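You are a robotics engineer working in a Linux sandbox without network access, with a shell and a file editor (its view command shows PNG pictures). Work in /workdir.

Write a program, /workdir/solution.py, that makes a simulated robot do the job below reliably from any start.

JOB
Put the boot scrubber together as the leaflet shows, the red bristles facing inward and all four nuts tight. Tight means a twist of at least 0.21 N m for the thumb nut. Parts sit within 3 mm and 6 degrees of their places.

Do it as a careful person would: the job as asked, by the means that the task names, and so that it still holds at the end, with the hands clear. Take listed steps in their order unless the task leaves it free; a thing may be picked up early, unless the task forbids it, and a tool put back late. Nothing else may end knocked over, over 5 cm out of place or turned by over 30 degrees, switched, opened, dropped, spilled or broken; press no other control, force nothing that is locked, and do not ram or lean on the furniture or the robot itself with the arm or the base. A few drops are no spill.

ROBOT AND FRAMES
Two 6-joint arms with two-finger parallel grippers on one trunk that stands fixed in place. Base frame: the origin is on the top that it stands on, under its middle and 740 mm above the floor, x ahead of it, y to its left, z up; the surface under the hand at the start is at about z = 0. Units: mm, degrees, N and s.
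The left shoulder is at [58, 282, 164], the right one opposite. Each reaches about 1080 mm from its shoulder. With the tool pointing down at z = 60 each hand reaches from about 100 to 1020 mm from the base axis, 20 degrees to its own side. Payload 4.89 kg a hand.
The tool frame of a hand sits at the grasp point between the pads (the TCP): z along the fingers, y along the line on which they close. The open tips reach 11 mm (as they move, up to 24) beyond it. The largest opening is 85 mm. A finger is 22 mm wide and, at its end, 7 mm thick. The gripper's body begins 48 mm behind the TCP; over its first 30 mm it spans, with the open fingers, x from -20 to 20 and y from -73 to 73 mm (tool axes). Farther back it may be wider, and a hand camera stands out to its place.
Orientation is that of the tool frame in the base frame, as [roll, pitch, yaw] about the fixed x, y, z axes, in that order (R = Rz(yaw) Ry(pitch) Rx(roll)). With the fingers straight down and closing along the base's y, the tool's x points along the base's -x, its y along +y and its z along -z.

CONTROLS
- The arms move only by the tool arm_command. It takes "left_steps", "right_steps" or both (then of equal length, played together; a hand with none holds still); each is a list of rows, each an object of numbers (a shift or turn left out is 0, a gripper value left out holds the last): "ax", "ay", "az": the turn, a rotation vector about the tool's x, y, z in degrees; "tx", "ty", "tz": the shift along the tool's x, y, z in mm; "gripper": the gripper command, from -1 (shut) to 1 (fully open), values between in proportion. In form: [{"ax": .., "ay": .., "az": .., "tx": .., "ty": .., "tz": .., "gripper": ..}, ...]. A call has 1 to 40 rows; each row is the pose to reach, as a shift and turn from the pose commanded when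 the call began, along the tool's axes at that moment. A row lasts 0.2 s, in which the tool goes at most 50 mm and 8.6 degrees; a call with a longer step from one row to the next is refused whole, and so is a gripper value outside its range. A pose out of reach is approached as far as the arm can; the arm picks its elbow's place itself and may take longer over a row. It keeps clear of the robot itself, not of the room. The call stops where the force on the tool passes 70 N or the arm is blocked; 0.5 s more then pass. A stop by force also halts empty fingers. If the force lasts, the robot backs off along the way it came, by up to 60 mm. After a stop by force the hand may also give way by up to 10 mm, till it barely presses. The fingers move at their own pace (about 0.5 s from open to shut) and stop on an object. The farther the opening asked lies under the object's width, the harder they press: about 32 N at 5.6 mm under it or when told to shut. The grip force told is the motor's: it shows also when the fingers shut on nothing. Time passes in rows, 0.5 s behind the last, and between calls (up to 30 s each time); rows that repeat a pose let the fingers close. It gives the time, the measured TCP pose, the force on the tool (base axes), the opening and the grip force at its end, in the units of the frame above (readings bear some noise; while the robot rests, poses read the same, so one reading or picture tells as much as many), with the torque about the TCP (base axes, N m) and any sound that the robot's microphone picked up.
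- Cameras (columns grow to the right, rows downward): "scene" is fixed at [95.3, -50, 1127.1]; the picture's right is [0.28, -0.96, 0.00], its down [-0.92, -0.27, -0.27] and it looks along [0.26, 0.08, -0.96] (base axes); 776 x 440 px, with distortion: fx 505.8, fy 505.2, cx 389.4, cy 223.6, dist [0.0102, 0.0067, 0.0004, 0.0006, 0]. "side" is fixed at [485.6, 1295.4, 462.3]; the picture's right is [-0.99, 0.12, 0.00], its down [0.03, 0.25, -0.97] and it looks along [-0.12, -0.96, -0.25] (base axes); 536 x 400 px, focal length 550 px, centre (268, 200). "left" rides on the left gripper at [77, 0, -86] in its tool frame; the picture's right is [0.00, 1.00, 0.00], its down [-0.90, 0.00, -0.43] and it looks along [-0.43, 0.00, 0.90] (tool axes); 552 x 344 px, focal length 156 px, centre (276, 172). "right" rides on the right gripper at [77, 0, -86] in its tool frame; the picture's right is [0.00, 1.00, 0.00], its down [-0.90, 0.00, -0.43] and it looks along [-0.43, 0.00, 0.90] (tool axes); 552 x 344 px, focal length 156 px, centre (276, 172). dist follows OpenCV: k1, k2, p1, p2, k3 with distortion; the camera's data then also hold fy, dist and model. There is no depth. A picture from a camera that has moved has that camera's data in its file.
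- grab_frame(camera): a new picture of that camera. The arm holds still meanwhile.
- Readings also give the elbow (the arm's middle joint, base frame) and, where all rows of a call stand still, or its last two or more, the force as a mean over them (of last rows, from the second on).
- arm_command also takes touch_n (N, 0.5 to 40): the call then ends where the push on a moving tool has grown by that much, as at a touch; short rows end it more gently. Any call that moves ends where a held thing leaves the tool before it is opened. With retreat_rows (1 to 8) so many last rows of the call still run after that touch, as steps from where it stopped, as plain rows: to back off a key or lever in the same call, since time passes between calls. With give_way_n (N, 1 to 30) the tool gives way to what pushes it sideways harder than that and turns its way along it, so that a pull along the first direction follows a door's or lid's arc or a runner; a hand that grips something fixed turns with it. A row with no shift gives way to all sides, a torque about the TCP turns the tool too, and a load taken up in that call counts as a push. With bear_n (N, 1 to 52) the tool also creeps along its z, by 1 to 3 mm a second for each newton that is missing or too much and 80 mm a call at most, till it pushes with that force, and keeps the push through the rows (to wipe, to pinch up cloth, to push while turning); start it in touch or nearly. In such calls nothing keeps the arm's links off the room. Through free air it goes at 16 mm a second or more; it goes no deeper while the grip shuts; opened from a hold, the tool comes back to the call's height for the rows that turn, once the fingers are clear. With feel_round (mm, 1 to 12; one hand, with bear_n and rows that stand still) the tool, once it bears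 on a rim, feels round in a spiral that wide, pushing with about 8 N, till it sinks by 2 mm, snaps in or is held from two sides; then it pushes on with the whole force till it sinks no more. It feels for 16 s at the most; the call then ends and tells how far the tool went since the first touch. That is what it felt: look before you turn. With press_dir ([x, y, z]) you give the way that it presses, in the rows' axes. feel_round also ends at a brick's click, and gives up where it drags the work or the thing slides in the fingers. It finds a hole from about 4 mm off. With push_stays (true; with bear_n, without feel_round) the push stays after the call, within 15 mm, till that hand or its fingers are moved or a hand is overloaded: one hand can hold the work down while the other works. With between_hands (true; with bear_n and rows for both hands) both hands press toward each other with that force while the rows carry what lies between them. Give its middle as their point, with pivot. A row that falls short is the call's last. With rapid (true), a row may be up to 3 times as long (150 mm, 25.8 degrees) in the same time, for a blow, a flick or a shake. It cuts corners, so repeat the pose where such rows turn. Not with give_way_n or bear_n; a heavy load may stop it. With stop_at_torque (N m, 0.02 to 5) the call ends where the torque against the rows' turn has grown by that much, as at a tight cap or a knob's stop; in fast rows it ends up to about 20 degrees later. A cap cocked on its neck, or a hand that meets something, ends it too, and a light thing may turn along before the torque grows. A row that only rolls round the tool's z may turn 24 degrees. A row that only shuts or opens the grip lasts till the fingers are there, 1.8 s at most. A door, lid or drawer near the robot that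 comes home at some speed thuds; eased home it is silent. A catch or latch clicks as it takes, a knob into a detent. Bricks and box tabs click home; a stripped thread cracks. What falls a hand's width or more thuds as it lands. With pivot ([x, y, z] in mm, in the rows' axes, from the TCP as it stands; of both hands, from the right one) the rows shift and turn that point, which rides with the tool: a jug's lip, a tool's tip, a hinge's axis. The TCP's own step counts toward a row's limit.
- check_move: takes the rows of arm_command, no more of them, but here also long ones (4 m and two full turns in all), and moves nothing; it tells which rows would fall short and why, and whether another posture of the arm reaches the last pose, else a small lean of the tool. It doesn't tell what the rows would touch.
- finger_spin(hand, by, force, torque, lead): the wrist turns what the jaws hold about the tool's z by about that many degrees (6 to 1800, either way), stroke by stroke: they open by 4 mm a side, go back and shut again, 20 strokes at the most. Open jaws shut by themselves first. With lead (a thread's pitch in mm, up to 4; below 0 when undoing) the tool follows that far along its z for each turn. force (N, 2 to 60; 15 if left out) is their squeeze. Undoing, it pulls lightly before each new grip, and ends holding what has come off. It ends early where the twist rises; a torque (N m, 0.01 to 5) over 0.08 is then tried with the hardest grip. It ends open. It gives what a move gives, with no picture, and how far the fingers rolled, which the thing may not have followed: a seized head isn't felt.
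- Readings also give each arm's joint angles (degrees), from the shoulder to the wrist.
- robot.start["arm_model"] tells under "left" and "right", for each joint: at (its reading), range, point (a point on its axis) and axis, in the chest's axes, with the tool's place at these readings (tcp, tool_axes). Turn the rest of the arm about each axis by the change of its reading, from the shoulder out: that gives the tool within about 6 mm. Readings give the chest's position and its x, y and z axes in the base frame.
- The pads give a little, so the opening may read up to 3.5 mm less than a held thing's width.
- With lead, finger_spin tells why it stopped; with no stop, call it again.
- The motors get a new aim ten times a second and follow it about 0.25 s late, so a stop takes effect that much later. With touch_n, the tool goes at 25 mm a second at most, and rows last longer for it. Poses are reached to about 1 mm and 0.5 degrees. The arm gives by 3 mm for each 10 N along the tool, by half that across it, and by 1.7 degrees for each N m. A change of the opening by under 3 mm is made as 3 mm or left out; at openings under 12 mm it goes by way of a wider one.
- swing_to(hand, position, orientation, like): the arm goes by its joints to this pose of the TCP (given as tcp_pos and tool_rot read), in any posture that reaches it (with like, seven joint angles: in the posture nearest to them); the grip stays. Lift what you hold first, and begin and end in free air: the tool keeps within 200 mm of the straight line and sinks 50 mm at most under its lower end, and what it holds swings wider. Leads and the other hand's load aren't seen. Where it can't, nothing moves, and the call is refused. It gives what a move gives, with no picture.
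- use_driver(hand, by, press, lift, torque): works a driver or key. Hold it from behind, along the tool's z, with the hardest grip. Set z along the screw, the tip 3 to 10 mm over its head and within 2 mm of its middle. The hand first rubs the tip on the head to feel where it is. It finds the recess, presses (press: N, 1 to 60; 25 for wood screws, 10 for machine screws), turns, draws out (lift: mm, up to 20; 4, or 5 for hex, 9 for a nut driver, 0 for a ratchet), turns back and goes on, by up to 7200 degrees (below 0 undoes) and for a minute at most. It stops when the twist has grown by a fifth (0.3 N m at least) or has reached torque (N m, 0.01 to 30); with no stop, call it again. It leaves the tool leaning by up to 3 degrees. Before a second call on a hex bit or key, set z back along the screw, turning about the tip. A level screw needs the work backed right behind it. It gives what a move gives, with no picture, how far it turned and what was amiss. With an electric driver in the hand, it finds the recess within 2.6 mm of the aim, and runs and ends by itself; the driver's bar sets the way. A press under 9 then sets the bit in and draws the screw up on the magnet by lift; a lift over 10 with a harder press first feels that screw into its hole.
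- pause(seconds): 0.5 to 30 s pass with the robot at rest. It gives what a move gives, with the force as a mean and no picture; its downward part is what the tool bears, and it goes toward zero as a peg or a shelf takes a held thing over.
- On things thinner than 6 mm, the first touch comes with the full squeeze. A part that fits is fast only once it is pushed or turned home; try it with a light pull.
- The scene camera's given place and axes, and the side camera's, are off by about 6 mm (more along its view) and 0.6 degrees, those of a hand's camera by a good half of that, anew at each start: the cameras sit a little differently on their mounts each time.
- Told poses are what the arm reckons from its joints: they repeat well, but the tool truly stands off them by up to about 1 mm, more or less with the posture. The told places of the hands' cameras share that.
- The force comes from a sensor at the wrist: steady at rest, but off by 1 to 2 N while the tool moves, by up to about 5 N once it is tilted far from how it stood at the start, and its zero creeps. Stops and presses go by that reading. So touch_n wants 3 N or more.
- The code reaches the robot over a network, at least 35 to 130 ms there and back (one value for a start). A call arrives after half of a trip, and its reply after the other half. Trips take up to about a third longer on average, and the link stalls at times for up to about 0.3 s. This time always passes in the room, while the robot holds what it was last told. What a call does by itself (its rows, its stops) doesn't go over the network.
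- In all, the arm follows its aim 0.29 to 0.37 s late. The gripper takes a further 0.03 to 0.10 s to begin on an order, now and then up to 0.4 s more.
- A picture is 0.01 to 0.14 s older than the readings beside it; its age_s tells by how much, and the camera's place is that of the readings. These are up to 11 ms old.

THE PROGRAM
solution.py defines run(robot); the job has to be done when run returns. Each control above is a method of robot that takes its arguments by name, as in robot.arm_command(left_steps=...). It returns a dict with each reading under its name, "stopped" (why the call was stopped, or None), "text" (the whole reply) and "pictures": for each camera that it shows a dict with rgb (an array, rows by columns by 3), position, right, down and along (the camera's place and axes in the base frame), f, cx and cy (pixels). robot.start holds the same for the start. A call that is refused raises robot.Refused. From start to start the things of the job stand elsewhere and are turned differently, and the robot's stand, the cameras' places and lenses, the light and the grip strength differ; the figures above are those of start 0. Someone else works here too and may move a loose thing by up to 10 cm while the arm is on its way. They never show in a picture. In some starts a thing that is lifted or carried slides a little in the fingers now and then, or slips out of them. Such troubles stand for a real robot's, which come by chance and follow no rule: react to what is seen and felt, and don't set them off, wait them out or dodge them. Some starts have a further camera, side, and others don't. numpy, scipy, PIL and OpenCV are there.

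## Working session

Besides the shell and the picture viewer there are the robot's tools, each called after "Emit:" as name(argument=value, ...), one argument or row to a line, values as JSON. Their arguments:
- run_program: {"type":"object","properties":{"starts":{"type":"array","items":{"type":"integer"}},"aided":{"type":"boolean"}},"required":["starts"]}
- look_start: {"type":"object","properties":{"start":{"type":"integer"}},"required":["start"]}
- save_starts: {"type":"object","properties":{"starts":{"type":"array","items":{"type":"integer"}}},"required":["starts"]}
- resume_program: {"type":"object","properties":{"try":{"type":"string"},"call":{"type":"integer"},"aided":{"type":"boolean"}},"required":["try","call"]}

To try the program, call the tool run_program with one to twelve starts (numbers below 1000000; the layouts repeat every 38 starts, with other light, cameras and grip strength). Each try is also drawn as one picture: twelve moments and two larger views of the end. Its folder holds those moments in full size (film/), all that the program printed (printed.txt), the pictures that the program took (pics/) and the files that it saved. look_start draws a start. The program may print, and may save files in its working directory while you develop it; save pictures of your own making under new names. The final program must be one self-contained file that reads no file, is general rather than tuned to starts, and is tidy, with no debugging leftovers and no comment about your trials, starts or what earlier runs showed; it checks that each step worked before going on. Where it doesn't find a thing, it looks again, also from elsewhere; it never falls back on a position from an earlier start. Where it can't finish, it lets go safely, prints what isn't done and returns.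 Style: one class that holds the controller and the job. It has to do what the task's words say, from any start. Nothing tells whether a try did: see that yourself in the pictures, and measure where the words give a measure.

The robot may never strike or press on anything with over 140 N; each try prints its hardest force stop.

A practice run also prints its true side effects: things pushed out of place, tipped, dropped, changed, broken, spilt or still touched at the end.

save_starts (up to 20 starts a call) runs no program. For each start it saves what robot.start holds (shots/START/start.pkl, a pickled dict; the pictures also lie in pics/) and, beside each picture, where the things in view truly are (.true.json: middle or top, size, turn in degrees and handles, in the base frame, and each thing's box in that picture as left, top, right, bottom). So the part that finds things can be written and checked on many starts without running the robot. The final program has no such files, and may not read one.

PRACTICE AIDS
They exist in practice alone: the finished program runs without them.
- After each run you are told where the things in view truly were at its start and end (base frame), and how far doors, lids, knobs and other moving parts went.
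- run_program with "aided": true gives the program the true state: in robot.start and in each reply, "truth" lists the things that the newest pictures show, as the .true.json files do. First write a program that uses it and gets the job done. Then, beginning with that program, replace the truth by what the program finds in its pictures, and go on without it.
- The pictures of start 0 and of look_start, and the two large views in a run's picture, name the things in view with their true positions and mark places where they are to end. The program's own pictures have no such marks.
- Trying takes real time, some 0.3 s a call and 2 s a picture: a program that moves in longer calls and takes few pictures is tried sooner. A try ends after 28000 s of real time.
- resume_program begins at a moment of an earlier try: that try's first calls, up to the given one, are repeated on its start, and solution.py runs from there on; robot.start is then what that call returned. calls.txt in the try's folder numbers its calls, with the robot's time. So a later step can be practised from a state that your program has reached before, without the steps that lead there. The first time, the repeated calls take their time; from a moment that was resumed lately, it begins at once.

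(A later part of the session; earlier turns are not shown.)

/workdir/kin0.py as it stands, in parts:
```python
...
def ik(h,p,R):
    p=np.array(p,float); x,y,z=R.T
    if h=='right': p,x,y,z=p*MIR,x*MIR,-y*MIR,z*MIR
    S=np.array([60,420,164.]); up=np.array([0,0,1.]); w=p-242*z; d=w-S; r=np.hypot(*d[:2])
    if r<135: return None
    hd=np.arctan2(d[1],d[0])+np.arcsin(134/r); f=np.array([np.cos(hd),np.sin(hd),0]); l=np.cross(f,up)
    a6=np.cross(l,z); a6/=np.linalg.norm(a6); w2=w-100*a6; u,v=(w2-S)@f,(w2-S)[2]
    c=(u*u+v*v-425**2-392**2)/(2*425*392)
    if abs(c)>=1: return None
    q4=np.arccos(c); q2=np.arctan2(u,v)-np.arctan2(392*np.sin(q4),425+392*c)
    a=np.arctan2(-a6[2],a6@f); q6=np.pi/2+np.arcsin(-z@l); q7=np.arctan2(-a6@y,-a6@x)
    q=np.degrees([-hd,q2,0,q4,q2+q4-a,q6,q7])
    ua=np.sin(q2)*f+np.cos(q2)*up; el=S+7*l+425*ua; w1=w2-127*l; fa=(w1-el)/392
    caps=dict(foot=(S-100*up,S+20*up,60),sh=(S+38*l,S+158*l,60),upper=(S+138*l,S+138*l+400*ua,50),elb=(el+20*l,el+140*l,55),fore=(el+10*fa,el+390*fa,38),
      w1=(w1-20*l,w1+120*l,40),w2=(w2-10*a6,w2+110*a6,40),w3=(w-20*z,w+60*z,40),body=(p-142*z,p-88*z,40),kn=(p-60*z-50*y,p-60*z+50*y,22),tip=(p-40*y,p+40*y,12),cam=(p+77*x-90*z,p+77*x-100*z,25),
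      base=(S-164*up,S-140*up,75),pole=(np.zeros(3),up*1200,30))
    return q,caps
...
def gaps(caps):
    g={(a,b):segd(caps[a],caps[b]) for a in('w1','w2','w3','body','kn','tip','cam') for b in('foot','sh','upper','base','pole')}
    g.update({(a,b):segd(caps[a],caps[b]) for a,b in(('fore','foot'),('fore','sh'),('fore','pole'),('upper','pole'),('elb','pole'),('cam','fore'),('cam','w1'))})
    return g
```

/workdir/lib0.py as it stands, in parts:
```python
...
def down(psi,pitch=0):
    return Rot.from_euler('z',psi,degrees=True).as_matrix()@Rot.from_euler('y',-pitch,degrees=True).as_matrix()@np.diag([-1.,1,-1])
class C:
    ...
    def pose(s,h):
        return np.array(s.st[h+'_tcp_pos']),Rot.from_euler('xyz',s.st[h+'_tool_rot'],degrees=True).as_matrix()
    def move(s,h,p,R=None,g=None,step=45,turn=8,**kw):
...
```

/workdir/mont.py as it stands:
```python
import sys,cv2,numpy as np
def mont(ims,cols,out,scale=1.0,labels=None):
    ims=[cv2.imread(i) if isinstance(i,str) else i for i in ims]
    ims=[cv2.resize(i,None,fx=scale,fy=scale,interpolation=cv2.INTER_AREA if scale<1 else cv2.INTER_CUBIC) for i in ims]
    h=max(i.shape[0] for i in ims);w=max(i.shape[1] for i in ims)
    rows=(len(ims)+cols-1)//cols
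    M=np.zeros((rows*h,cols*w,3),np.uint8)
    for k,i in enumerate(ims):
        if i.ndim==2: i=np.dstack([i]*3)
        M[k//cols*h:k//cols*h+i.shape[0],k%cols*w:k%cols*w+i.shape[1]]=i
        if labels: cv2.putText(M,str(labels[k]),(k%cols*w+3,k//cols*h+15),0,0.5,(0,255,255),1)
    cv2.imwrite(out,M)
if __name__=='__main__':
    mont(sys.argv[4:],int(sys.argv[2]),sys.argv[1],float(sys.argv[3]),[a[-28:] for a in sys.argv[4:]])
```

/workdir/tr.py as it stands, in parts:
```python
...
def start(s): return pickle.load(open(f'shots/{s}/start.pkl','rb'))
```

Emit:
run_program(
  starts=[8,9,18,34],
  aided=true,
)

```text
start 8: the program ran to its end; ended at 46 s after 116 calls; force stops 0; side effects: none; picture: runs/006_start8/film.png
truly, at the start (base frame, mm): boot scrubber base middle [276.0, 6.0, 57.0], turned -94.0 degrees; sole brush middle [194.0, 199.0, 23.0], turned -5.0 degrees; sole brush middle [284.0, 425.0, 23.0], turned 3.0 degrees; sole brush middle [275.0, 284.0, 23.0], turned 23.0 degrees; mud plate middle [391.0, 283.0, 32.0], turned -90.0 degrees; side brush middle [56.0, -248.0, 18.0], turned 88.0 degrees; side brush middle [242.0, -247.0, 18.0], turned -70.0 degrees; spacer sleeve middle [470.0, 178.0, 23.0], turned -75.0 degrees; spacer sleeve middle [504.0, 353.0, 23.0], turned -164.0 degrees; spacer sleeve middle [30.0, 161.0, 23.0], turned -128.0 degrees; spacer sleeve middle [507.0, 278.0, 23.0], turned 79.0 degrees; thumb nut middle [181.0, -344.0, 10.0], turned -101.0 degrees; thumb nut middle [58.0, -106.0, 10.0], turned 68.0 degrees; thumb nut middle [310.0, -400.0, 10.0], turned -80.0 degrees; thumb nut middle [380.0, -303.0, 10.0], turned 151.0 degrees; leaflet middle [535.0, -163.0, 133.0], turned -89.0 degrees
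truly, at the end (base frame, mm): boot scrubber base middle [276.0, 6.0, 57.0], turned -94.0 degrees; sole brush middle [194.0, 199.0, 23.0], turned -5.0 degrees; sole brush middle [284.0, 425.0, 23.0], turned 3.0 degrees; sole brush middle [275.0, 284.0, 23.0], turned 23.0 degrees; mud plate middle [391.0, 283.0, 32.0], turned -90.0 degrees; side brush middle [56.0, -248.0, 18.0], turned 88.0 degrees; side brush middle [242.0, -247.0, 18.0], turned -70.0 degrees; spacer sleeve middle [470.0, 178.0, 23.0], turned -75.0 degrees; spacer sleeve middle [504.0, 353.0, 23.0], turned -164.0 degrees; spacer sleeve middle [30.0, 161.0, 23.0], turned -128.0 degrees; spacer sleeve middle [507.0, 278.0, 23.0], turned 79.0 degrees; thumb nut middle [181.0, -344.0, 10.0], turned -101.0 degrees; thumb nut middle [58.0, -106.0, 10.0], turned 68.0 degrees; thumb nut middle [310.0, -400.0, 10.0], turned -80.0 degrees; thumb nut middle [380.0, -303.0, 10.0], turned 151.0 degrees; slotted holder middle [391.0, 283.0, 12.0], turned -90.0 degrees
[-0.3 -9.1  0.  90.9 81.8 90.  -0.3] [-0.3, -9.1, 0.0, 90.9, 81.8, 90.0, -0.3]
[17.3  8.   0.  85.5 93.5 90.  17.3] [17.3, 8.0, 0.0, 85.5, 93.5, 90.0, 17.2]
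move left [330. 650. 300.] err [-0.8 -0.1 -0.2] [-0.1 -0.3  0. ] None t 3.1 F [-0.1, -0.6, 0.0] w 85.1 0.1 []
move right [ 330. -650.  300.] err [-0.2  0.8 -0.2] [ 0.2 -0.2  0.1] None t 6.4 F [0.3, 0.1, 0.1] w 85.1 0.1 []
move left [380. 400. 300.] err [-0.1 -0.3  0.1] [-0.   0.3  0.1] None t 8.5 F [-0.8, -0.2, 0.5] w 85.1 0.1 []
move left [350. 100. 300.] err [-1.   0.7  0.8] [ 0.1 -0.2 -0.4] None t 10.7 F [-0.1, 0.1, -0.1] w 85.1 0.1 []
move left [200. 100. 300.] err [-0.1 -0.7  0.1] [-0.2  0.1  0.3] None t 12.3 F [0.0, -0.1, -0.1] w 85.1 0.0 []
move left [380. 330. 300.] err [ 0.1  0.2 -0.2] [-0.3  0.1 -0.2] None t 14.5 F [-0.3, -0.1, -0.3] w 85.1 0.0 []
move right [ 380. -400.  300.] err [-0.3  0.7  0. ] [-0.1 -0.1  0. ] None t 16.6 F [0.2, -0.3, 0.1] w 85.1 0.0 []
move right [ 350. -100.  300.] err [-0.5 -0.5  1. ] [-0.2 -0.1  0. ] None t 18.8 F [0.0, -0.6, 0.2] w 85.1 0.0 []
move right [ 200. -100.  300.] err [ 0.4 -0.3  0.4] [0.3 0.2 0.1] None t 20.4 F [0.3, -0.3, 0.1] w 85.1 0.1 []
move right [ 380. -330.  300.] err [-0.5 -0.5  0. ] [0.3 0.3 0.1] None t 22.6 F [0.3, 0.0, 0.1] w 85.1 0.1 []
move left [330. 110. 150.] err [-0.1  0.1  0. ] [-0.   0.2  0.2] None t 25.7 F [0.0, -0.3, 0.1] w 40.9 0.1 []
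move right [300. -60. 260.] err [ 0.9  0.9 -0.5] [-0.5 -0.2 -0. ] None t 27.8 F [0.7, -0.6, 0.0] w 85.1 0.1 []
move left [300. 110. 150.] err [ 0.4 -0.2 -0.5] [0.1 0.1 0.1] None t 31.0 F [0.0, -0.4, 0.0] w 40.9 0.0 []
move right [ 330. -330.  250.] err [-1.3 -0.1 -0.6] [ 0.3  0.2 -0.2] None t 33.2 F [0.4, -0.2, 0.3] w 85.1 0.0 []
move left [380. 330. 150.] err [0.5 0.2 1.1] [-0.3  0.1  0.2] None t 36.3 F [-0.1, -0.4, 0.0] w 44.9 0.1 []
check time 19.45105791091919

start 9: the program ran to its end; ended at 46 s after 116 calls; force stops 0; side effects: none; picture: runs/006_start9/film.png
truly, at the start (base frame, mm): boot scrubber base middle [230.0, 1.0, 57.0], turned 13.0 degrees; sole brush middle [166.0, 199.0, 23.0], turned -20.0 degrees; sole brush middle [514.0, 394.0, 23.0], turned -168.0 degrees; sole brush middle [316.0, 223.0, 23.0], turned -97.0 degrees; mud plate middle [390.0, 235.0, 32.0], turned -90.0 degrees; side brush middle [315.0, -193.0, 18.0], turned -91.0 degrees; side brush middle [328.0, -281.0, 18.0], turned -79.0 degrees; spacer sleeve middle [177.0, 419.0, 23.0], turned 58.0 degrees; spacer sleeve middle [243.0, 291.0, 23.0], turned -70.0 degrees; spacer sleeve middle [276.0, 384.0, 23.0], turned 84.0 degrees; spacer sleeve middle [483.0, 304.0, 23.0], turned 178.0 degrees; thumb nut middle [139.0, -208.0, 10.0], turned -155.0 degrees; thumb nut middle [229.0, -425.0, 10.0], turned 129.0 degrees; thumb nut middle [458.0, -342.0, 10.0], turned 13.0 degrees; thumb nut middle [77.0, -195.0, 10.0], turned 89.0 degrees; leaflet middle [535.0, -52.0, 133.0], turned -87.0 degrees
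truly, at the end (base frame, mm): boot scrubber base middle [230.0, 1.0, 57.0], turned 13.0 degrees; sole brush middle [166.0, 199.0, 23.0], turned -20.0 degrees; sole brush middle [514.0, 394.0, 23.0], turned -168.0 degrees; sole brush middle [316.0, 223.0, 23.0], turned -97.0 degrees; mud plate middle [390.0, 235.0, 32.0], turned -90.0 degrees; side brush middle [315.0, -193.0, 18.0], turned -91.0 degrees; side brush middle [328.0, -281.0, 18.0], turned -79.0 degrees; spacer sleeve middle [177.0, 419.0, 23.0], turned 58.0 degrees; spacer sleeve middle [243.0, 291.0, 23.0], turned -70.0 degrees; spacer sleeve middle [276.0, 384.0, 23.0], turned 84.0 degrees; spacer sleeve middle [483.0, 304.0, 23.0], turned 178.0 degrees; thumb nut middle [139.0, -208.0, 10.0], turned -155.0 degrees; thumb nut middle [229.0, -425.0, 10.0], turned 129.0 degrees; thumb nut middle [458.0, -342.0, 10.0], turned 13.0 degrees; thumb nut middle [77.0, -195.0, 10.0], turned 89.0 degrees; slotted holder middle [390.0, 235.0, 12.0], turned -90.0 degrees
[10.7 10.3  0.  80.1 90.3 90.1 10.6] [10.7, 10.2, 0.0, 80.1, 90.4, 90.1, 10.6]
[-6.7  0.9  0.  94.  94.9 90.  -6.7] [-6.7, 0.9, 0.0, 94.0, 95.0, 90.0, -6.7]
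move left [330. 650. 300.] err [-0.7  0.1 -0.6] [-0.3 -0.2  0. ] None t 3.2 F [-0.5, 0.3, -0.3] w 85.0 0.1 []
move right [ 330. -650.  300.] err [-0.7 -0.3  0. ] [-0.   0.1  0.1] None t 6.4 F [0.3, 0.1, -1.0] w 85.0 0.0 []
move left [380. 400. 300.] err [-0.3 -0.2  0. ] [0.1 0.  0.1] None t 8.6 F [-0.1, 0.6, -0.1] w 85.0 0.1 []
move left [350. 100. 300.] err [-1.6  0.1  0. ] [ 0.1 -0.1  0.1] None t 10.8 F [-0.2, 0.3, -0.5] w 85.0 0.2 []
move left [200. 100. 300.] err [0.8 1.  0.4] [-0.1  0.3 -0.2] None t 12.5 F [-0.6, -0.1, -0.4] w 85.0 0.1 []
move left [380. 330. 300.] err [-0.1 -0.7  0.5] [-0.2  0.2 -0.2] None t 14.7 F [0.4, 0.6, -0.3] w 85.0 0.1 []
move right [ 380. -400.  300.] err [ 0.4 -0.3 -0.6] [-0.2  0.  -0.1] None t 16.8 F [-0.4, -0.4, -1.2] w 85.0 0.0 []
move right [ 350. -100.  300.] err [-0.5  0.3  0.5] [-0.2 -0.1  0. ] None t 19.0 F [0.3, -0.2, -0.9] w 85.0 0.0 []
move right [ 200. -100.  300.] err [ 0.  -0.9  0.5] [ 0.2 -0.3  0.1] None t 20.7 F [0.1, 0.1, -0.8] w 85.0 0.0 []
move right [ 380. -330.  300.] err [-0.4  0.  -1.7] [0.2 0.3 0. ] None t 22.9 F [-0.3, 0.5, -1.1] w 85.0 0.1 []
move left [330. 110. 150.] err [ 0.9  0.4 -0.6] [ 0.  -0.1  0. ] None t 26.1 F [-0.1, 0.6, 0.1] w 40.2 0.0 []
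move right [300. -60. 260.] err [0.6 0.4 0. ] [-0.6  0.1 -0.1] None t 28.2 F [1.6, -2.3, -1.3] w 85.0 0.1 []
move left [300. 110. 150.] err [-0.6 -0.5  0.4] [ 0.3 -0.2  0.1] None t 31.5 F [-0.1, 0.2, -0.4] w 40.2 0.1 []
move right [ 330. -330.  250.] err [ 0.2  0.4 -1.1] [ 0.6 -0.2  0.1] None t 33.7 F [-0.2, 0.0, -0.6] w 85.0 0.0 []
move left [380. 330. 150.] err [ 0.3 -0.2  0.1] [-0.2  0.5  0. ] None t 36.9 F [0.1, 0.0, 0.0] w 45.5 0.0 []
check time 18.959558963775635

start 18: the program ran to its end; ended at 53 s after 116 calls; force stops 0; side effects: none; picture: runs/006_start18/film.png
truly, at the start (base frame, mm): boot scrubber base middle [282.0, -32.0, 57.0], turned 1.0 degrees; sole brush middle [213.0, 375.0, 23.0], turned 80.0 degrees; sole brush middle [274.0, 209.0, 23.0], turned 89.0 degrees; sole brush middle [330.0, 433.0, 23.0], turned -98.0 degrees; mud plate middle [344.0, 213.0, 32.0], turned -80.0 degrees; side brush middle [332.0, -193.0, 18.0], turned -92.0 degrees; side brush middle [222.0, -305.0, 18.0], turned -106.0 degrees; spacer sleeve middle [111.0, 23.0, 23.0], turned 70.0 degrees; spacer sleeve middle [27.0, 236.0, 23.0], turned -167.0 degrees; spacer sleeve middle [212.0, 265.0, 23.0], turned 46.0 degrees; spacer sleeve middle [442.0, 253.0, 23.0], turned -175.0 degrees; thumb nut middle [1.0, -97.0, 10.0], turned 43.0 degrees; thumb nut middle [505.0, -396.0, 10.0], turned 10.0 degrees; thumb nut middle [364.0, -310.0, 10.0], turned 48.0 degrees; thumb nut middle [255.0, -450.0, 10.0], turned 80.0 degrees; leaflet middle [553.0, -98.0, 133.0], turned -90.0 degrees
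truly, at the end (base frame, mm): boot scrubber base middle [282.0, -32.0, 57.0], turned 1.0 degrees; sole brush middle [213.0, 375.0, 23.0], turned 80.0 degrees; sole brush middle [274.0, 209.0, 23.0], turned 89.0 degrees; sole brush middle [330.0, 433.0, 23.0], turned -98.0 degrees; mud plate middle [344.0, 213.0, 32.0], turned -80.0 degrees; side brush middle [332.0, -193.0, 18.0], turned -92.0 degrees; side brush middle [222.0, -305.0, 18.0], turned -106.0 degrees; spacer sleeve middle [111.0, 23.0, 23.0], turned 70.0 degrees; spacer sleeve middle [27.0, 236.0, 23.0], turned -167.0 degrees; spacer sleeve middle [212.0, 265.0, 23.0], turned 46.0 degrees; spacer sleeve middle [442.0, 253.0, 23.0], turned -175.0 degrees; thumb nut middle [1.0, -97.0, 10.0], turned 43.0 degrees; thumb nut middle [505.0, -396.0, 10.0], turned 10.0 degrees; thumb nut middle [364.0, -310.0, 10.0], turned 48.0 degrees; thumb nut middle [255.0, -450.0, 10.0], turned 80.0 degrees; slotted holder middle [344.0, 213.0, 12.0], turned -80.0 degrees
[14.8  5.3  0.  86.7 92.  90.1 14.7] [14.8, 5.3, 0.0, 86.7, 92.1, 90.1, 14.7]
[ 0.7 -1.9  0.  86.8 84.7 89.9  0.9] [0.7, -1.9, 0.0, 86.8, 84.7, 89.9, 0.9]
move left [330. 650. 300.] err [-0.6 -0.5 -0.6] [-0.3  0.1 -0.2] None t 3.2 F [0.3, -1.0, 0.0] w 85.1 0.0 []
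move right [ 330. -650.  300.] err [ 0.   0.3 -0.5] [0.1 0.1 0.2] None t 6.5 F [0.9, 0.2, 0.6] w 85.1 0.0 []
move left [380. 400. 300.] err [ 0.   0.6 -0.4] [ 0.1 -0.2 -0.1] None t 8.8 F [0.0, -0.4, 0.1] w 85.1 0.0 []
move left [350. 100. 300.] err [ 1.7 -0.5  0.7] [0.1 0.1 0.4] None t 11.2 F [-0.1, -0.6, 0.2] w 85.1 0.1 []
move left [200. 100. 300.] err [-0.1  0.7 -0.1] [-0.1 -0.1 -0.2] None t 13.1 F [0.0, -0.5, 0.8] w 85.1 0.0 []
move left [380. 330. 300.] err [ 0.  -0.2 -0.8] [-0.1  0.1 -0.2] None t 15.4 F [0.0, -0.8, -0.1] w 85.1 0.1 []
move right [ 380. -400.  300.] err [ 0.8 -0.2 -0.1] [-0.5 -0.   0.1] None t 17.5 F [-0.9, -0.2, -1.0] w 85.1 0.1 []
move right [ 350. -100.  300.] err [1.7 0.8 1.7] [ 0.2 -0.  -0.4] None t 19.9 F [0.2, -0.9, -0.1] w 85.1 0.0 []
move right [ 200. -100.  300.] err [-0.3 -1.1 -0.2] [ 0.2 -0.3  0. ] None t 21.6 F [0.3, -0.8, -0.1] w 85.1 0.0 []
move right [ 380. -330.  300.] err [ 1.   0.2 -0.8] [0.3 0.4 0. ] None t 24.0 F [-0.3, -0.2, -1.3] w 85.1 0.1 []
move left [330. 110. 150.] err [ 1.  -0.4 -0.1] [0.  0.  0.3] None t 27.2 F [0.4, -1.3, 0.4] w 40.5 0.1 []
move right [300. -60. 260.] err [-0.4 -0.2  0.1] [-0.5  0.1  0.2] None t 29.4 F [-0.7, -1.2, -2.1] w 85.1 0.0 []
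move left [300. 110. 150.] err [ 0.4 -0.3  0.3] [-0.1  0.1  0.1] None t 32.8 F [0.4, -1.3, 0.0] w 40.5 0.0 []
move right [ 330. -330.  250.] err [-0.4 -0.1  0. ] [ 0.5  0.1 -0.1] None t 35.1 F [0.2, -0.1, 0.5] w 85.1 0.1 []
move left [380. 330. 150.] err [-0.4  0.3  1.2] [ 0.1 -0.2  0. ] None t 38.3 F [0.0, -0.5, 0.3] w 44.4 0.1 []
check time 22.438348054885864

start 34: the program ran to its end; ended at 45 s after 116 calls; force stops 0; side effects: none; picture: runs/006_start34/film.png
truly, at the start (base frame, mm): boot scrubber base middle [360.0, 199.0, 57.0], turned -86.0 degrees; sole brush middle [147.0, 649.0, 23.0], turned 27.0 degrees; sole brush middle [429.0, 575.0, 23.0], turned -7.0 degrees; sole brush middle [382.0, 426.0, 23.0], turned -92.0 degrees; mud plate middle [498.0, 444.0, 32.0], turned -90.0 degrees; side brush middle [430.0, 14.0, 18.0], turned -90.0 degrees; side brush middle [206.0, -135.0, 18.0], turned 15.0 degrees; spacer sleeve middle [171.0, 498.0, 23.0], turned 159.0 degrees; spacer sleeve middle [207.0, 387.0, 23.0], turned 144.0 degrees; spacer sleeve middle [296.0, 415.0, 23.0], turned 115.0 degrees; spacer sleeve middle [566.0, 512.0, 23.0], turned 5.0 degrees; thumb nut middle [286.0, -134.0, 10.0], turned -3.0 degrees; thumb nut middle [350.0, -82.0, 10.0], turned -95.0 degrees; thumb nut middle [302.0, -197.0, 10.0], turned -179.0 degrees; thumb nut middle [471.0, -111.0, 10.0], turned -72.0 degrees; leaflet middle [639.0, 128.0, 133.0], turned -94.0 degrees
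truly, at the end (base frame, mm): boot scrubber base middle [360.0, 199.0, 57.0], turned -86.0 degrees; sole brush middle [147.0, 649.0, 23.0], turned 27.0 degrees; sole brush middle [429.0, 575.0, 23.0], turned -7.0 degrees; sole brush middle [382.0, 426.0, 23.0], turned -92.0 degrees; mud plate middle [498.0, 444.0, 32.0], turned -90.0 degrees; side brush middle [430.0, 14.0, 18.0], turned -90.0 degrees; side brush middle [206.0, -135.0, 18.0], turned 15.0 degrees; spacer sleeve middle [171.0, 498.0, 23.0], turned 159.0 degrees; spacer sleeve middle [207.0, 387.0, 23.0], turned 144.0 degrees; spacer sleeve middle [296.0, 415.0, 23.0], turned 115.0 degrees; spacer sleeve middle [566.0, 512.0, 23.0], turned 5.0 degrees; thumb nut middle [286.0, -134.0, 10.0], turned -3.0 degrees; thumb nut middle [350.0, -82.0, 10.0], turned -95.0 degrees; thumb nut middle [302.0, -197.0, 10.0], turned -179.0 degrees; thumb nut middle [471.0, -111.0, 10.0], turned -72.0 degrees; slotted holder middle [498.0, 444.0, 12.0], turned -90.0 degrees
[-93.  -15.4   0.  109.5  94.2  90.1 -93. ] [-93.1, -15.4, 0.0, 109.5, 94.3, 90.1, -93.1]
[42.9 10.   0.  78.1 88.2 90.1 43. ] [42.9, 10.1, 0.0, 78.0, 88.1, 90.0, 43.0]
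move left [330. 650. 300.] err [ 0.  -0.5 -0.1] [ 0.   0.1 -0.3] None t 3.1 F [-0.6, -0.2, 0.0] w 85.1 0.0 []
move right [ 330. -650.  300.] err [-0.5  0.4 -0.3] [ 0.  -0.1  0.1] None t 7.0 F [0.7, 0.1, -0.2] w 85.1 0.0 []
move left [380. 400. 300.] err [0.6 0.6 0.2] [0.2 0.2 0.3] None t 9.0 F [-0.4, -0.7, -1.0] w 85.1 0.0 []
move left [350. 100. 300.] err [-0.2  0.6  0.1] [ 0.2 -0.3 -0.1] None t 11.2 F [0.1, -0.5, -1.3] w 85.1 0.0 []
move left [200. 100. 300.] err [-0.4  0.2  0.3] [-0.1 -0.   0. ] None t 12.8 F [-0.4, 0.0, -0.5] w 85.1 0.1 []
move left [380. 330. 300.] err [ 0.1 -0.5 -0.8] [-0.5  0.3  0.1] None t 14.9 F [0.5, -1.0, -0.4] w 85.1 0.1 []
move right [ 380. -400.  300.] err [-0.6  0.4  1. ] [ 0.   0.1 -0.1] None t 16.8 F [0.1, 0.1, 0.2] w 85.1 0.0 []
move right [ 350. -100.  300.] err [ 0.  -0.2  1.1] [-0. -0.  0.] None t 19.0 F [0.0, 0.6, 0.0] w 85.1 0.1 []
move right [ 200. -100.  300.] err [-0.2 -1.2  0.1] [ 0.3 -0.1  0.1] None t 20.5 F [0.7, -0.2, -0.8] w 85.1 0.1 []
move right [ 380. -330.  300.] err [ 0.4  0.4 -0.1] [ 0.2 -0.  -0.2] None t 22.6 F [0.3, 0.5, -0.6] w 85.1 0.1 []
move left [330. 110. 150.] err [ 0.1  0.1 -0.5] [ 0.1 -0.  -0. ] None t 25.9 F [-0.6, -0.1, -0.7] w 40.7 0.0 []
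move right [300. -60. 260.] err [-0.5 -0.3 -0.4] [-0.4  0.3  0.1] None t 27.9 F [-1.4, -1.2, 0.7] w 85.1 0.1 []
move left [300. 110. 150.] err [ 0.3 -0.3 -0.2] [-0.1 -0.1  0.3] None t 31.0 F [-0.6, -0.3, -0.3] w 40.7 0.0 []
move right [ 330. -330.  250.] err [-0.3 -0.1 -0.2] [ 0.5 -0.1  0.1] None t 33.2 F [0.0, 0.0, 0.2] w 85.1 0.2 []
move left [380. 330. 150.] err [0.8 0.7 0.7] [ 0.   0.2 -0.1] None t 36.2 F [-0.3, -0.8, -0.7] w 44.8 0.0 []
check time 18.61701464653015
```

```bash
cd /workdir; ls -l --time-style=full-iso runs/*/printed.txt; grep -h "check time" runs/*/printed.txt; head -2 runs/006*/printed.txt
```

```text
-rw-r--r-- 1 agent agent  6569 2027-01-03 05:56:41.017577808 +0000 runs/003_start0/printed.txt
-rw-r--r-- 1 agent agent  9113 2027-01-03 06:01:07.085565859 +0000 runs/004_start0/printed.txt
-rw-r--r-- 1 agent agent 26320 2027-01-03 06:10:21.373540967 +0000 runs/005_start0/printed.txt
-rw-r--r-- 1 agent agent  1851 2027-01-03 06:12:54.341534097 +0000 runs/006_start18/printed.txt
-rw-r--r-- 1 agent agent  1869 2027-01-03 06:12:52.017534202 +0000 runs/006_start34/printed.txt
-rw-r--r-- 1 agent agent  1851 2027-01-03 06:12:49.005534337 +0000 runs/006_start8/printed.txt
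-rw-r--r-- 1 agent agent  1858 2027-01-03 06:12:51.534705497 +0000 runs/006_start9/printed.txt
check time 22.438348054885864
check time 18.61701464653015
check time 19.45105791091919
check time 18.959558963775635
==> runs/006_start18/printed.txt <==
[14.8  5.3  0.  86.7 92.  90.1 14.7] [14.8, 5.3, 0.0, 86.7, 92.1, 90.1, 14.7]
[ 0.7 -1.9  0.  86.8 84.7 89.9  0.9] [0.7, -1.9, 0.0, 86.8, 84.7, 89.9, 0.9]

==> runs/006_start34/printed.txt <==
[-93.  -15.4   0.  109.5  94.2  90.1 -93. ] [-93.1, -15.4, 0.0, 109.5, 94.3, 90.1, -93.1]
[42.9 10.   0.  78.1 88.2 90.1 43. ] [42.9, 10.1, 0.0, 78.0, 88.1, 90.0, 43.0]

==> runs/006_start8/printed.txt <==
[-0.3 -9.1  0.  90.9 81.8 90.  -0.3] [-0.3, -9.1, 0.0, 90.9, 81.8, 90.0, -0.3]
[17.3  8.   0.  85.5 93.5 90.  17.3] [17.3, 8.0, 0.0, 85.5, 93.5, 90.0, 17.2]

==> runs/006_start9/printed.txt <==
[10.7 10.3  0.  80.1 90.3 90.1 10.6] [10.7, 10.2, 0.0, 80.1, 90.4, 90.1, 10.6]
[-6.7  0.9  0.  94.  94.9 90.  -6.7] [-6.7, 0.9, 0.0, 94.0, 95.0, 90.0, -6.7]
```

```bash
cd /workdir; cat > t4.py <<'E'
exec(open('lib0.py').read()+open('kin0.py').read())
import glob,collections,re
D=sum([pickle.load(open(f,'rb')) for f in glob.glob('runs/006*/checks.pkl')],[])
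G=collections.defaultdict(list); mins={}
for p,psi,tilt,t in D:
    q,c=ik('left',p,down(psi,tilt)); g=gaps(c); k=min(g,key=g.get)
    ok='every' in t
    if not ok and not t.startswith('left hand would fall short: row 3 '): print('early',t[:110]); continue
    G[k].append((round(g[k]),'' if ok else 'X' if 'body' in t else '?'+t[40:70]))
    if ok:
        for k in g: mins[k]=min(mins.get(k,999),round(g[k]))
for k,v in sorted(G.items()): print(k,' '.join(f'{a}{b}' for a,b in sorted(v)))
print({k:v for k,v in mins.items() if v<40})
from mont import mont
L=pickle.load(open('runs/006_start18/log.pkl','rb'))
g=lambda im:(255*(im[...,::-1]/255.)**0.6).astype(np.uint8)
mont([g(r['pictures'][c]['rgb']) for t,c,r in L[2:5]+L[7:]]+[g(pickle.load(open('shots/18/start.pkl','rb'))['pictures']['side']['rgb'])[:344]],3,'v/a.png',1.2)
E
python3 t4.py
```

```text
early left hand would fall short: row 1, 2, 3 (row 1: joint 6 at its end (1 is at the shoulder); short by 36.0 mm an
early left hand would fall short: row 1, 2, 3 (row 1: joint 6 at its end (1 is at the shoulder); short by 31.0 mm an
early left hand would fall short: row 1, 2, 3 (row 1: joint 6 at its end (1 is at the shoulder); short by 39.0 mm an
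early left hand would fall short: row 1, 2, 3 (row 1: joint 6 at its end (1 is at the shoulder); short by 40.0 mm an
early left hand would fall short: row 1, 2, 3 (row 1: joint 6 at its end (1 is at the shoulder); short by 32.0 mm an
early left hand would fall short: row 1, 2, 3 (row 1: joint 6 at its end (1 is at the shoulder); short by 36.0 mm an
early left hand would fall short: row 1, 2, 3 (row 1: joint 6 at its end (1 is at the shoulder); short by 41.0 mm an
early left hand would fall short: row 1, 2, 3 (row 1: joint 6 at its end (1 is at the shoulder); short by 24.0 mm an
early left hand would fall short: row 1, 2, 3 (row 1: joint 6 at its end (1 is at the shoulder); short by 29.0 mm an
early left hand would fall short: row 1, 2, 3 (row 1: joint 6 at its end (1 is at the shoulder); short by 130.0 mm a
early left hand would fall short: row 1, 2, 3 (row 1: joint 6 at its end (1 is at the shoulder); short by 32.0 mm an
early left hand would fall short: row 1, 2, 3 (row 1: joint 6 at its end (1 is at the shoulder); short by 39.0 mm an
early left hand would fall short: row 1, 2, 3 (row 1: joint 6 at its end (1 is at the shoulder); short by 40.0 mm an
early left hand would fall short: row 2, 3 (row 2: the arm would meet the robot's body; short by 0.0 mm and 8.0 degr
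early left hand would fall short: row 1, 2, 3 (row 1: joint 6 at its end (1 is at the shoulder); short by 32.0 mm an
early left hand would fall short: row 1, 2, 3 (row 1: the arm would meet the robot's body; short by 5.0 mm and 1.0 d
early left hand would fall short: row 1, 2, 3 (row 1: joint 6 at its end (1 is at the shoulder); short by 141.0 mm a
early left hand would fall short: row 1, 2, 3 (row 1: the arm would meet the robot's body; short by 14.0 mm and 0.0 
early left hand would fall short: row 1, 2, 3 (row 1: joint 6 at its end (1 is at the shoulder); short by 37.0 mm an
early left hand would fall short: row 1, 2, 3 (row 1: joint 6 at its end (1 is at the shoulder); short by 121.0 mm a
early left hand would fall short: row 1, 2, 3 (row 1: joint 6 at its end (1 is at the shoulder); short by 117.0 mm a
early left hand would fall short: row 1, 2, 3 (row 1: joint 6 at its end (1 is at the shoulder); short by 38.0 mm an
early left hand would fall short: row 1, 2, 3 (row 1: joint 6 at its end (1 is at the shoulder); short by 76.0 mm an
early left hand would fall short: row 1, 2, 3 (row 1: joint 6 at its end (1 is at the shoulder); short by 44.0 mm an
early left hand would fall short: row 1, 2, 3 (row 1: joint 6 at its end (1 is at the shoulder); short by 120.0 mm a
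early left hand would fall short: row 1, 2, 3 (row 1: joint 6 at its end (1 is at the shoulder); short by 27.0 mm an
early left hand would fall short: row 1, 2, 3 (row 1: joint 6 at its end (1 is at the shoulder); short by 131.0 mm a
early left hand would fall short: row 1, 2, 3 (row 1: joint 6 at its end (1 is at the shoulder); short by 108.0 mm a
early left hand would fall short: row 1, 2, 3 (row 1: joint 6 at its end (1 is at the shoulder); short by 139.0 mm a
early left hand would fall short: row 1, 2, 3 (row 1: joint 6 at its end (1 is at the shoulder); short by 24.0 mm an
early left hand would fall short: row 1, 2, 3 (row 1: joint 6 at its end (1 is at the shoulder); short by 140.0 mm a
early left hand would fall short: row 1, 2, 3 (row 1: joint 6 at its end (1 is at the shoulder); short by 53.0 mm an
('body', 'sh') -5X -4X 7X
('cam', 'pole') -13 -10 -7X -4 -3 2 3 10 13 15 15 16 24 24 25 31 32 32 34
('cam', 'sh') -13X -12X -10X -9X -8X -4X -3X -2X -1X 1 1X 1X 3X 4 9 10X 11 11 11X 11X 12X 12X 13 13 16X 16X 16X 17 19 20X 21 21X 21X 22 23 23 23X 24 24X 25 25 25 25 26X 27 30 30 30 31 33 33X
('cam', 'w1') 24 24 26 27 28 35
('elb', 'pole') -14X -12X -11 -10 -10 -10 -10X -8X -5X -2 -2 1 6 6 7X 10 11 17 20 21 22 24 35
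('kn', 'foot') -7X 4X
('kn', 'pole') -15X -12 -11X -7X -6 -5X -3 -1 1 2 3 3 3 4 5 6 6 7 7 9 11 13 13 14 20 20 23 26 26 29 30
('kn', 'sh') -13X -13X -11X -7X -6X -3X -3X -2X -1X 0X 0X 1X 2X 4X 5X 6X 6X 7X 9X 9X 11X 13X 14X 18 19 19X 20X 20X 22 23 24X 27 27 27 29 31 31 32 33
('tip', 'base') -2X 6X 17 18X 23X 23X
('tip', 'foot') 8X 17
('tip', 'pole') -4X -1X 1 1X 3 15 18 19 22 32 34
('tip', 'sh') -9X -5X -5X -2X 1X 5X 6X 7X 7X 13X 13X 15X 19X 25X 28 29 31 31 31X 34 34 35
('w1', 'foot') 9X 9X 11X 12X 12X 12X 13X 13X 14X 15X 16X 17X 17X 17X 18X 19X 20X 20X 20X 20X 21X 22X 22X 24X 25X 25X 25X 26X 26X 26X 26X 26X 27X 27X 27X 27X 27X 27X 28X 28X 29X 30X 30X 30X 31X 31X 32X 32X 32X 32X 33X 34X
('w2', 'pole') -15 -15X -14 -12 -10 -10X -9 -9 -9 -8 -7 -6 -5 -5 -4 -4X -3 -3 1 1 1 6 6 6 7 7 7 8 11 12 14 14 15 16 17 17 17 17 17 19 20 21 24 26 28 29 30 31 31 32 33 33 33 34
('w2', 'upper') 15X 20X 22X 27X 30X 31X
('w3', 'pole') -9
{('w1', 'pole'): -7, ('w2', 'pole'): -15, ('w3', 'pole'): -15, ('body', 'pole'): -15, ('kn', 'foot'): 21, ('kn', 'sh'): 18, ('kn', 'upper'): 32, ('kn', 'pole'): -12, ('tip', 'foot'): 17, ('tip', 'sh'): 20, ('tip', 'upper'): 37, ('tip', 'base'): 17, ('tip', 'pole'): 0, ('cam', 'foot'): 16, ('cam', 'sh'): 1, ('cam', 'upper'): 26, ('cam', 'pole'): -13, ('fore', 'pole'): 28, ('upper', 'pole'): 15, ('elb', 'pole'): -11, ('cam', 'fore'): 28, ('cam', 'w1'): 24}
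```

View /workdir/v/a.png

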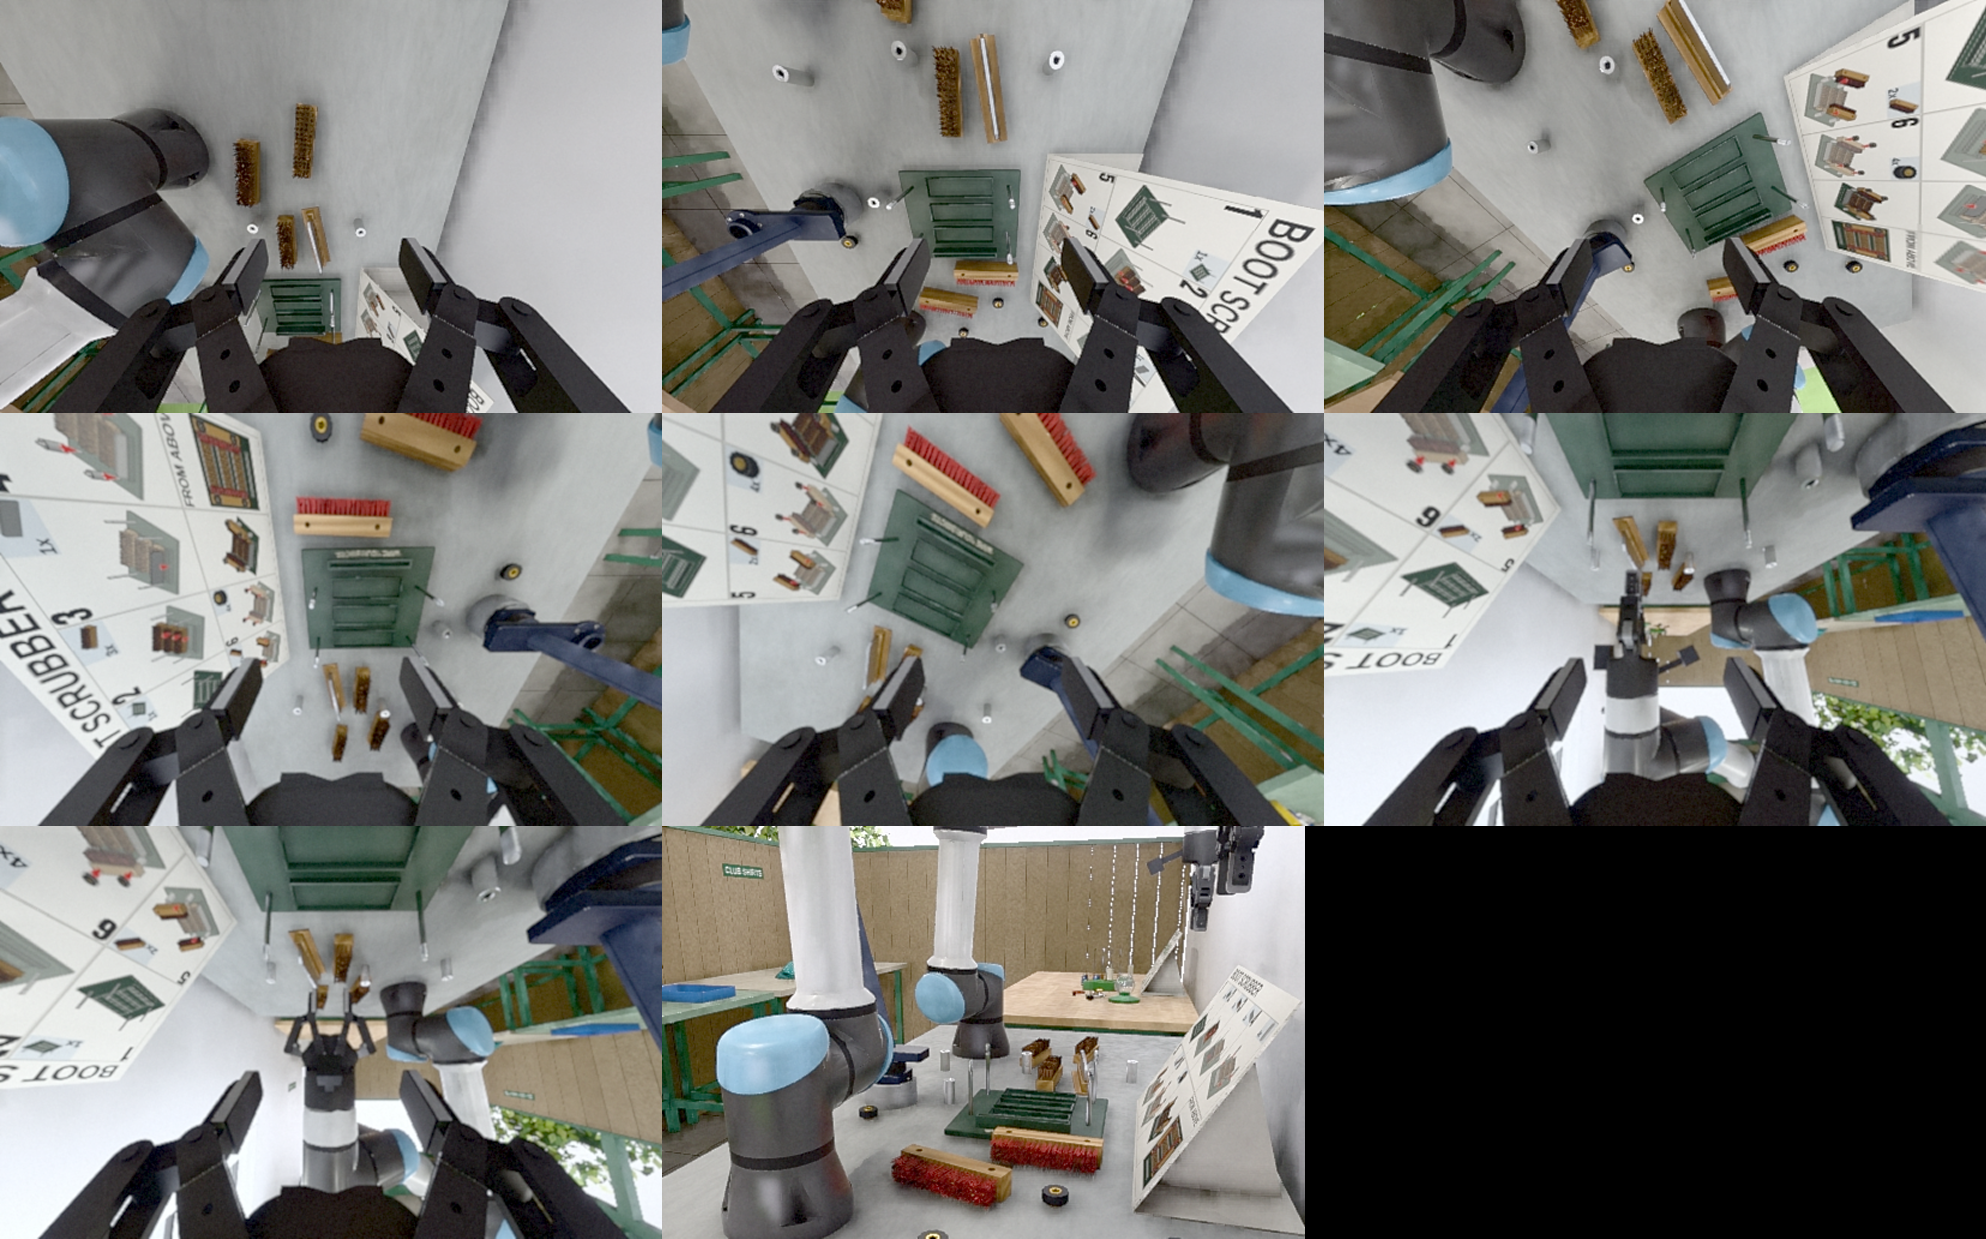

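```bash
cd /workdir; sed -i "s/pole=(np.zeros(3),up\*1200,30))/pole=(np.array([-110,0,100.]),np.array([-110,0,1200.]),30),clamp=(np.zeros(3),up*60,50))/; s/for b in('foot','sh','upper','base','pole')/for b in('foot','sh','upper','base','pole','clamp')/; s/,('cam','w1'))})/)})/" kin0.py
cat lib0.py kin0.py | sed "s/^        print('move'.*/        pass/" > solution.py; cat >> solution.py <<'E'
def run(robot):
    c=C(robot); rng=np.random.default_rng(int(abs(c.st['left_tcp_pos'][0])*10))
    c.move('right',[330,-650,300],down(0))
    c.move('left',[380,330,300],down(0),g=50)
    D=[];t0=time.time()
    p0,R0=c.pose('left')
    while len(D)<1100:
        pole=rng.random()<.3
        if pole:
            th=rng.uniform(-1.6,2.2); r=rng.uniform(40,220); p=np.array([r*np.cos(th),r*np.sin(th),rng.choice([30,55,100,150,250])]); tilt=rng.choice([0,0,-20,20]); via=np.array([300,p[1],p[2]])
            if rng.random()<.25: p[:2]=rng.uniform(50,300),rng.uniform(-350,0); via=np.array([400,p[1],p[2]])
        else:
            th=rng.uniform(-2,1.5); r=rng.uniform(110,300); e=np.array([np.cos(th),np.sin(th),0]); p=np.array([60,420,rng.choice([28,40,55,110,200])])+r*e; tilt=rng.choice([0,0,-15,15,-30,30,-45,45,-60]); via=p+e*(420-r)
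        psi=rng.uniform(-180,180); R=down(psi,tilt); k=ik('left',p,R)
        if k is None or abs(k[0][6])>160 or k[0][3]>163: continue
        g=gaps(k[1]); m=min(g.values())
        if not (-20 if pole else 5)<m<70: continue
        path=[ik('left',p+t*(via-p),R) for t in np.linspace(.1,1,5)]
        if any(k is None or min(gaps(k[1]).values())<m or abs(k[0][6])>165 for k in path): continue
        k=ik('left',via,down(psi))
        if k is None: continue
        psi=k[0][6]-k[0][0]
        rows=[dict(zip(['tx','ty','tz','ax','ay','az'],map(float,np.r_[R0.T@(q-p0),Rot.from_matrix(R0.T@Q).as_rotvec(degrees=True)]))) for q,Q in (((p0+via)/2,down(psi/2)),(via,down(psi)),(via,R),(p,R))]
        try: D.append((p,psi,tilt,robot.check_move(left_steps=rows)['text']))
        except robot.Refused as e: pass
    print('check time',time.time()-t0)
    pickle.dump(D,open('checks.pkl','wb'))
E
```

```text
(no output)
```

Emit:
run_program(
  starts=[1,2,3],
  aided=true,
)

```text
start 1: the program ran to its end; ended at 78 s after 1102 calls; force stops 0; side effects: none; picture: runs/007_start1/film.png
truly, at the start (base frame, mm): boot scrubber base middle [351.0, 13.0, 57.0], turned -90.0 degrees; sole brush middle [218.0, 269.0, 23.0], turned 38.0 degrees; sole brush middle [329.0, 242.0, 23.0], turned -99.0 degrees; sole brush middle [428.0, 227.0, 23.0], turned -104.0 degrees; mud plate middle [506.0, 237.0, 32.0], turned -90.0 degrees; side brush middle [409.0, -205.0, 18.0], turned -89.0 degrees; side brush middle [408.0, -346.0, 18.0], turned -118.0 degrees; spacer sleeve middle [516.0, 87.0, 23.0], turned 129.0 degrees; spacer sleeve middle [464.0, 361.0, 23.0], turned 72.0 degrees; spacer sleeve middle [470.0, 411.0, 23.0], turned 127.0 degrees; spacer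 sleeve middle [343.0, 448.0, 23.0], turned 60.0 degrees; thumb nut middle [534.0, -381.0, 10.0], turned -34.0 degrees; thumb nut middle [271.0, -268.0, 10.0], turned 72.0 degrees; thumb nut middle [162.0, -103.0, 10.0], turned -74.0 degrees; thumb nut middle [234.0, -391.0, 10.0], turned -45.0 degrees; slotted holder middle [506.0, 237.0, 12.0], turned -90.0 degrees
truly, at the end (base frame, mm): boot scrubber base middle [351.0, 13.0, 57.0], turned -90.0 degrees; sole brush middle [218.0, 269.0, 23.0], turned 38.0 degrees; sole brush middle [329.0, 242.0, 23.0], turned -99.0 degrees; sole brush middle [428.0, 227.0, 23.0], turned -104.0 degrees; mud plate middle [506.0, 237.0, 32.0], turned -90.0 degrees; side brush middle [409.0, -205.0, 18.0], turned -89.0 degrees; side brush middle [408.0, -346.0, 18.0], turned -118.0 degrees; spacer sleeve middle [516.0, 87.0, 23.0], turned 129.0 degrees; spacer sleeve middle [464.0, 361.0, 23.0], turned 72.0 degrees; spacer sleeve middle [470.0, 411.0, 23.0], turned 127.0 degrees; spacer sleeve middle [343.0, 448.0, 23.0], turned 60.0 degrees; thumb nut middle [534.0, -381.0, 10.0], turned -34.0 degrees; thumb nut middle [271.0, -268.0, 10.0], turned 72.0 degrees; thumb nut middle [162.0, -103.0, 10.0], turned -74.0 degrees; thumb nut middle [234.0, -391.0, 10.0], turned -45.0 degrees; slotted holder middle [506.0, 237.0, 12.0], turned -90.0 degrees
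check time 202.28918766975403

start 2: the program ran to its end; ended at 71 s after 1102 calls; force stops 0; side effects: none; picture: runs/007_start2/film.png
truly, at the start (base frame, mm): boot scrubber base middle [402.0, 194.0, 57.0], turned -95.0 degrees; sole brush middle [275.0, 435.0, 23.0], turned -90.0 degrees; sole brush middle [131.0, 576.0, 23.0], turned 153.0 degrees; sole brush middle [377.0, 379.0, 23.0], turned -170.0 degrees; mud plate middle [489.0, 454.0, 32.0], turned -90.0 degrees; side brush middle [383.0, 1.0, 18.0], turned -89.0 degrees; side brush middle [376.0, -86.0, 18.0], turned -78.0 degrees; spacer sleeve middle [559.0, 541.0, 23.0], turned 167.0 degrees; spacer sleeve middle [354.0, 517.0, 23.0], turned 143.0 degrees; spacer sleeve middle [357.0, 565.0, 23.0], turned 107.0 degrees; spacer sleeve middle [167.0, 352.0, 23.0], turned -69.0 degrees; thumb nut middle [169.0, 66.0, 10.0], turned 53.0 degrees; thumb nut middle [372.0, -220.0, 10.0], turned -162.0 degrees; thumb nut middle [543.0, -143.0, 10.0], turned 63.0 degrees; thumb nut middle [180.0, -72.0, 10.0], turned -173.0 degrees; leaflet middle [639.0, 110.0, 133.0], turned -90.0 degrees
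truly, at the end (base frame, mm): boot scrubber base middle [402.0, 194.0, 57.0], turned -95.0 degrees; sole brush middle [275.0, 435.0, 23.0], turned -90.0 degrees; sole brush middle [131.0, 576.0, 23.0], turned 153.0 degrees; sole brush middle [377.0, 379.0, 23.0], turned -170.0 degrees; mud plate middle [489.0, 454.0, 32.0], turned -90.0 degrees; side brush middle [383.0, 1.0, 18.0], turned -89.0 degrees; side brush middle [376.0, -86.0, 18.0], turned -78.0 degrees; spacer sleeve middle [559.0, 541.0, 23.0], turned 167.0 degrees; spacer sleeve middle [354.0, 517.0, 23.0], turned 143.0 degrees; spacer sleeve middle [357.0, 565.0, 23.0], turned 107.0 degrees; spacer sleeve middle [167.0, 352.0, 23.0], turned -69.0 degrees; thumb nut middle [169.0, 66.0, 10.0], turned 53.0 degrees; thumb nut middle [372.0, -220.0, 10.0], turned -162.0 degrees; thumb nut middle [543.0, -143.0, 10.0], turned 63.0 degrees; thumb nut middle [180.0, -72.0, 10.0], turned -173.0 degrees; slotted holder middle [489.0, 454.0, 12.0], turned -90.0 degrees
check time 195.19772839546204

start 3: the program ran to its end; ended at 130 s after 1102 calls; force stops 0; side effects: none; picture: runs/007_start3/film.png
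truly, at the start (base frame, mm): boot scrubber base middle [367.0, -91.0, 57.0], turned 92.0 degrees; sole brush middle [549.0, 310.0, 23.0], turned 30.0 degrees; sole brush middle [376.0, 144.0, 23.0], turned -177.0 degrees; sole brush middle [241.0, 371.0, 23.0], turned 174.0 degrees; mud plate middle [490.0, 135.0, 32.0], turned -90.0 degrees; side brush middle [429.0, -298.0, 18.0], turned -87.0 degrees; side brush middle [437.0, -381.0, 18.0], turned 83.0 degrees; spacer sleeve middle [148.0, 83.0, 23.0], turned -54.0 degrees; spacer sleeve middle [211.0, -10.0, 23.0], turned 139.0 degrees; spacer sleeve middle [249.0, 141.0, 23.0], turned -90.0 degrees; spacer sleeve middle [335.0, 302.0, 23.0], turned -87.0 degrees; thumb nut middle [194.0, -420.0, 10.0], turned -91.0 degrees; thumb nut middle [489.0, -558.0, 10.0], turned 44.0 degrees; thumb nut middle [246.0, -560.0, 10.0], turned 86.0 degrees; thumb nut middle [473.0, -488.0, 10.0], turned -3.0 degrees; slotted holder middle [490.0, 135.0, 12.0], turned -90.0 degrees
truly, at the end (base frame, mm): boot scrubber base middle [367.0, -91.0, 57.0], turned 92.0 degrees; sole brush middle [549.0, 310.0, 23.0], turned 30.0 degrees; sole brush middle [376.0, 144.0, 23.0], turned -177.0 degrees; sole brush middle [241.0, 371.0, 23.0], turned 174.0 degrees; mud plate middle [490.0, 135.0, 32.0], turned -90.0 degrees; side brush middle [429.0, -298.0, 18.0], turned -87.0 degrees; side brush middle [437.0, -381.0, 18.0], turned 83.0 degrees; spacer sleeve middle [148.0, 83.0, 23.0], turned -54.0 degrees; spacer sleeve middle [211.0, -10.0, 23.0], turned 139.0 degrees; spacer sleeve middle [249.0, 141.0, 23.0], turned -90.0 degrees; spacer sleeve middle [335.0, 302.0, 23.0], turned -87.0 degrees; thumb nut middle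 [194.0, -420.0, 10.0], turned -91.0 degrees; thumb nut middle [489.0, -558.0, 10.0], turned 44.0 degrees; thumb nut middle [246.0, -560.0, 10.0], turned 86.0 degrees; thumb nut middle [473.0, -488.0, 10.0], turned -3.0 degrees; slotted holder middle [490.0, 135.0, 12.0], turned -90.0 degrees
check time 239.01447939872742
```

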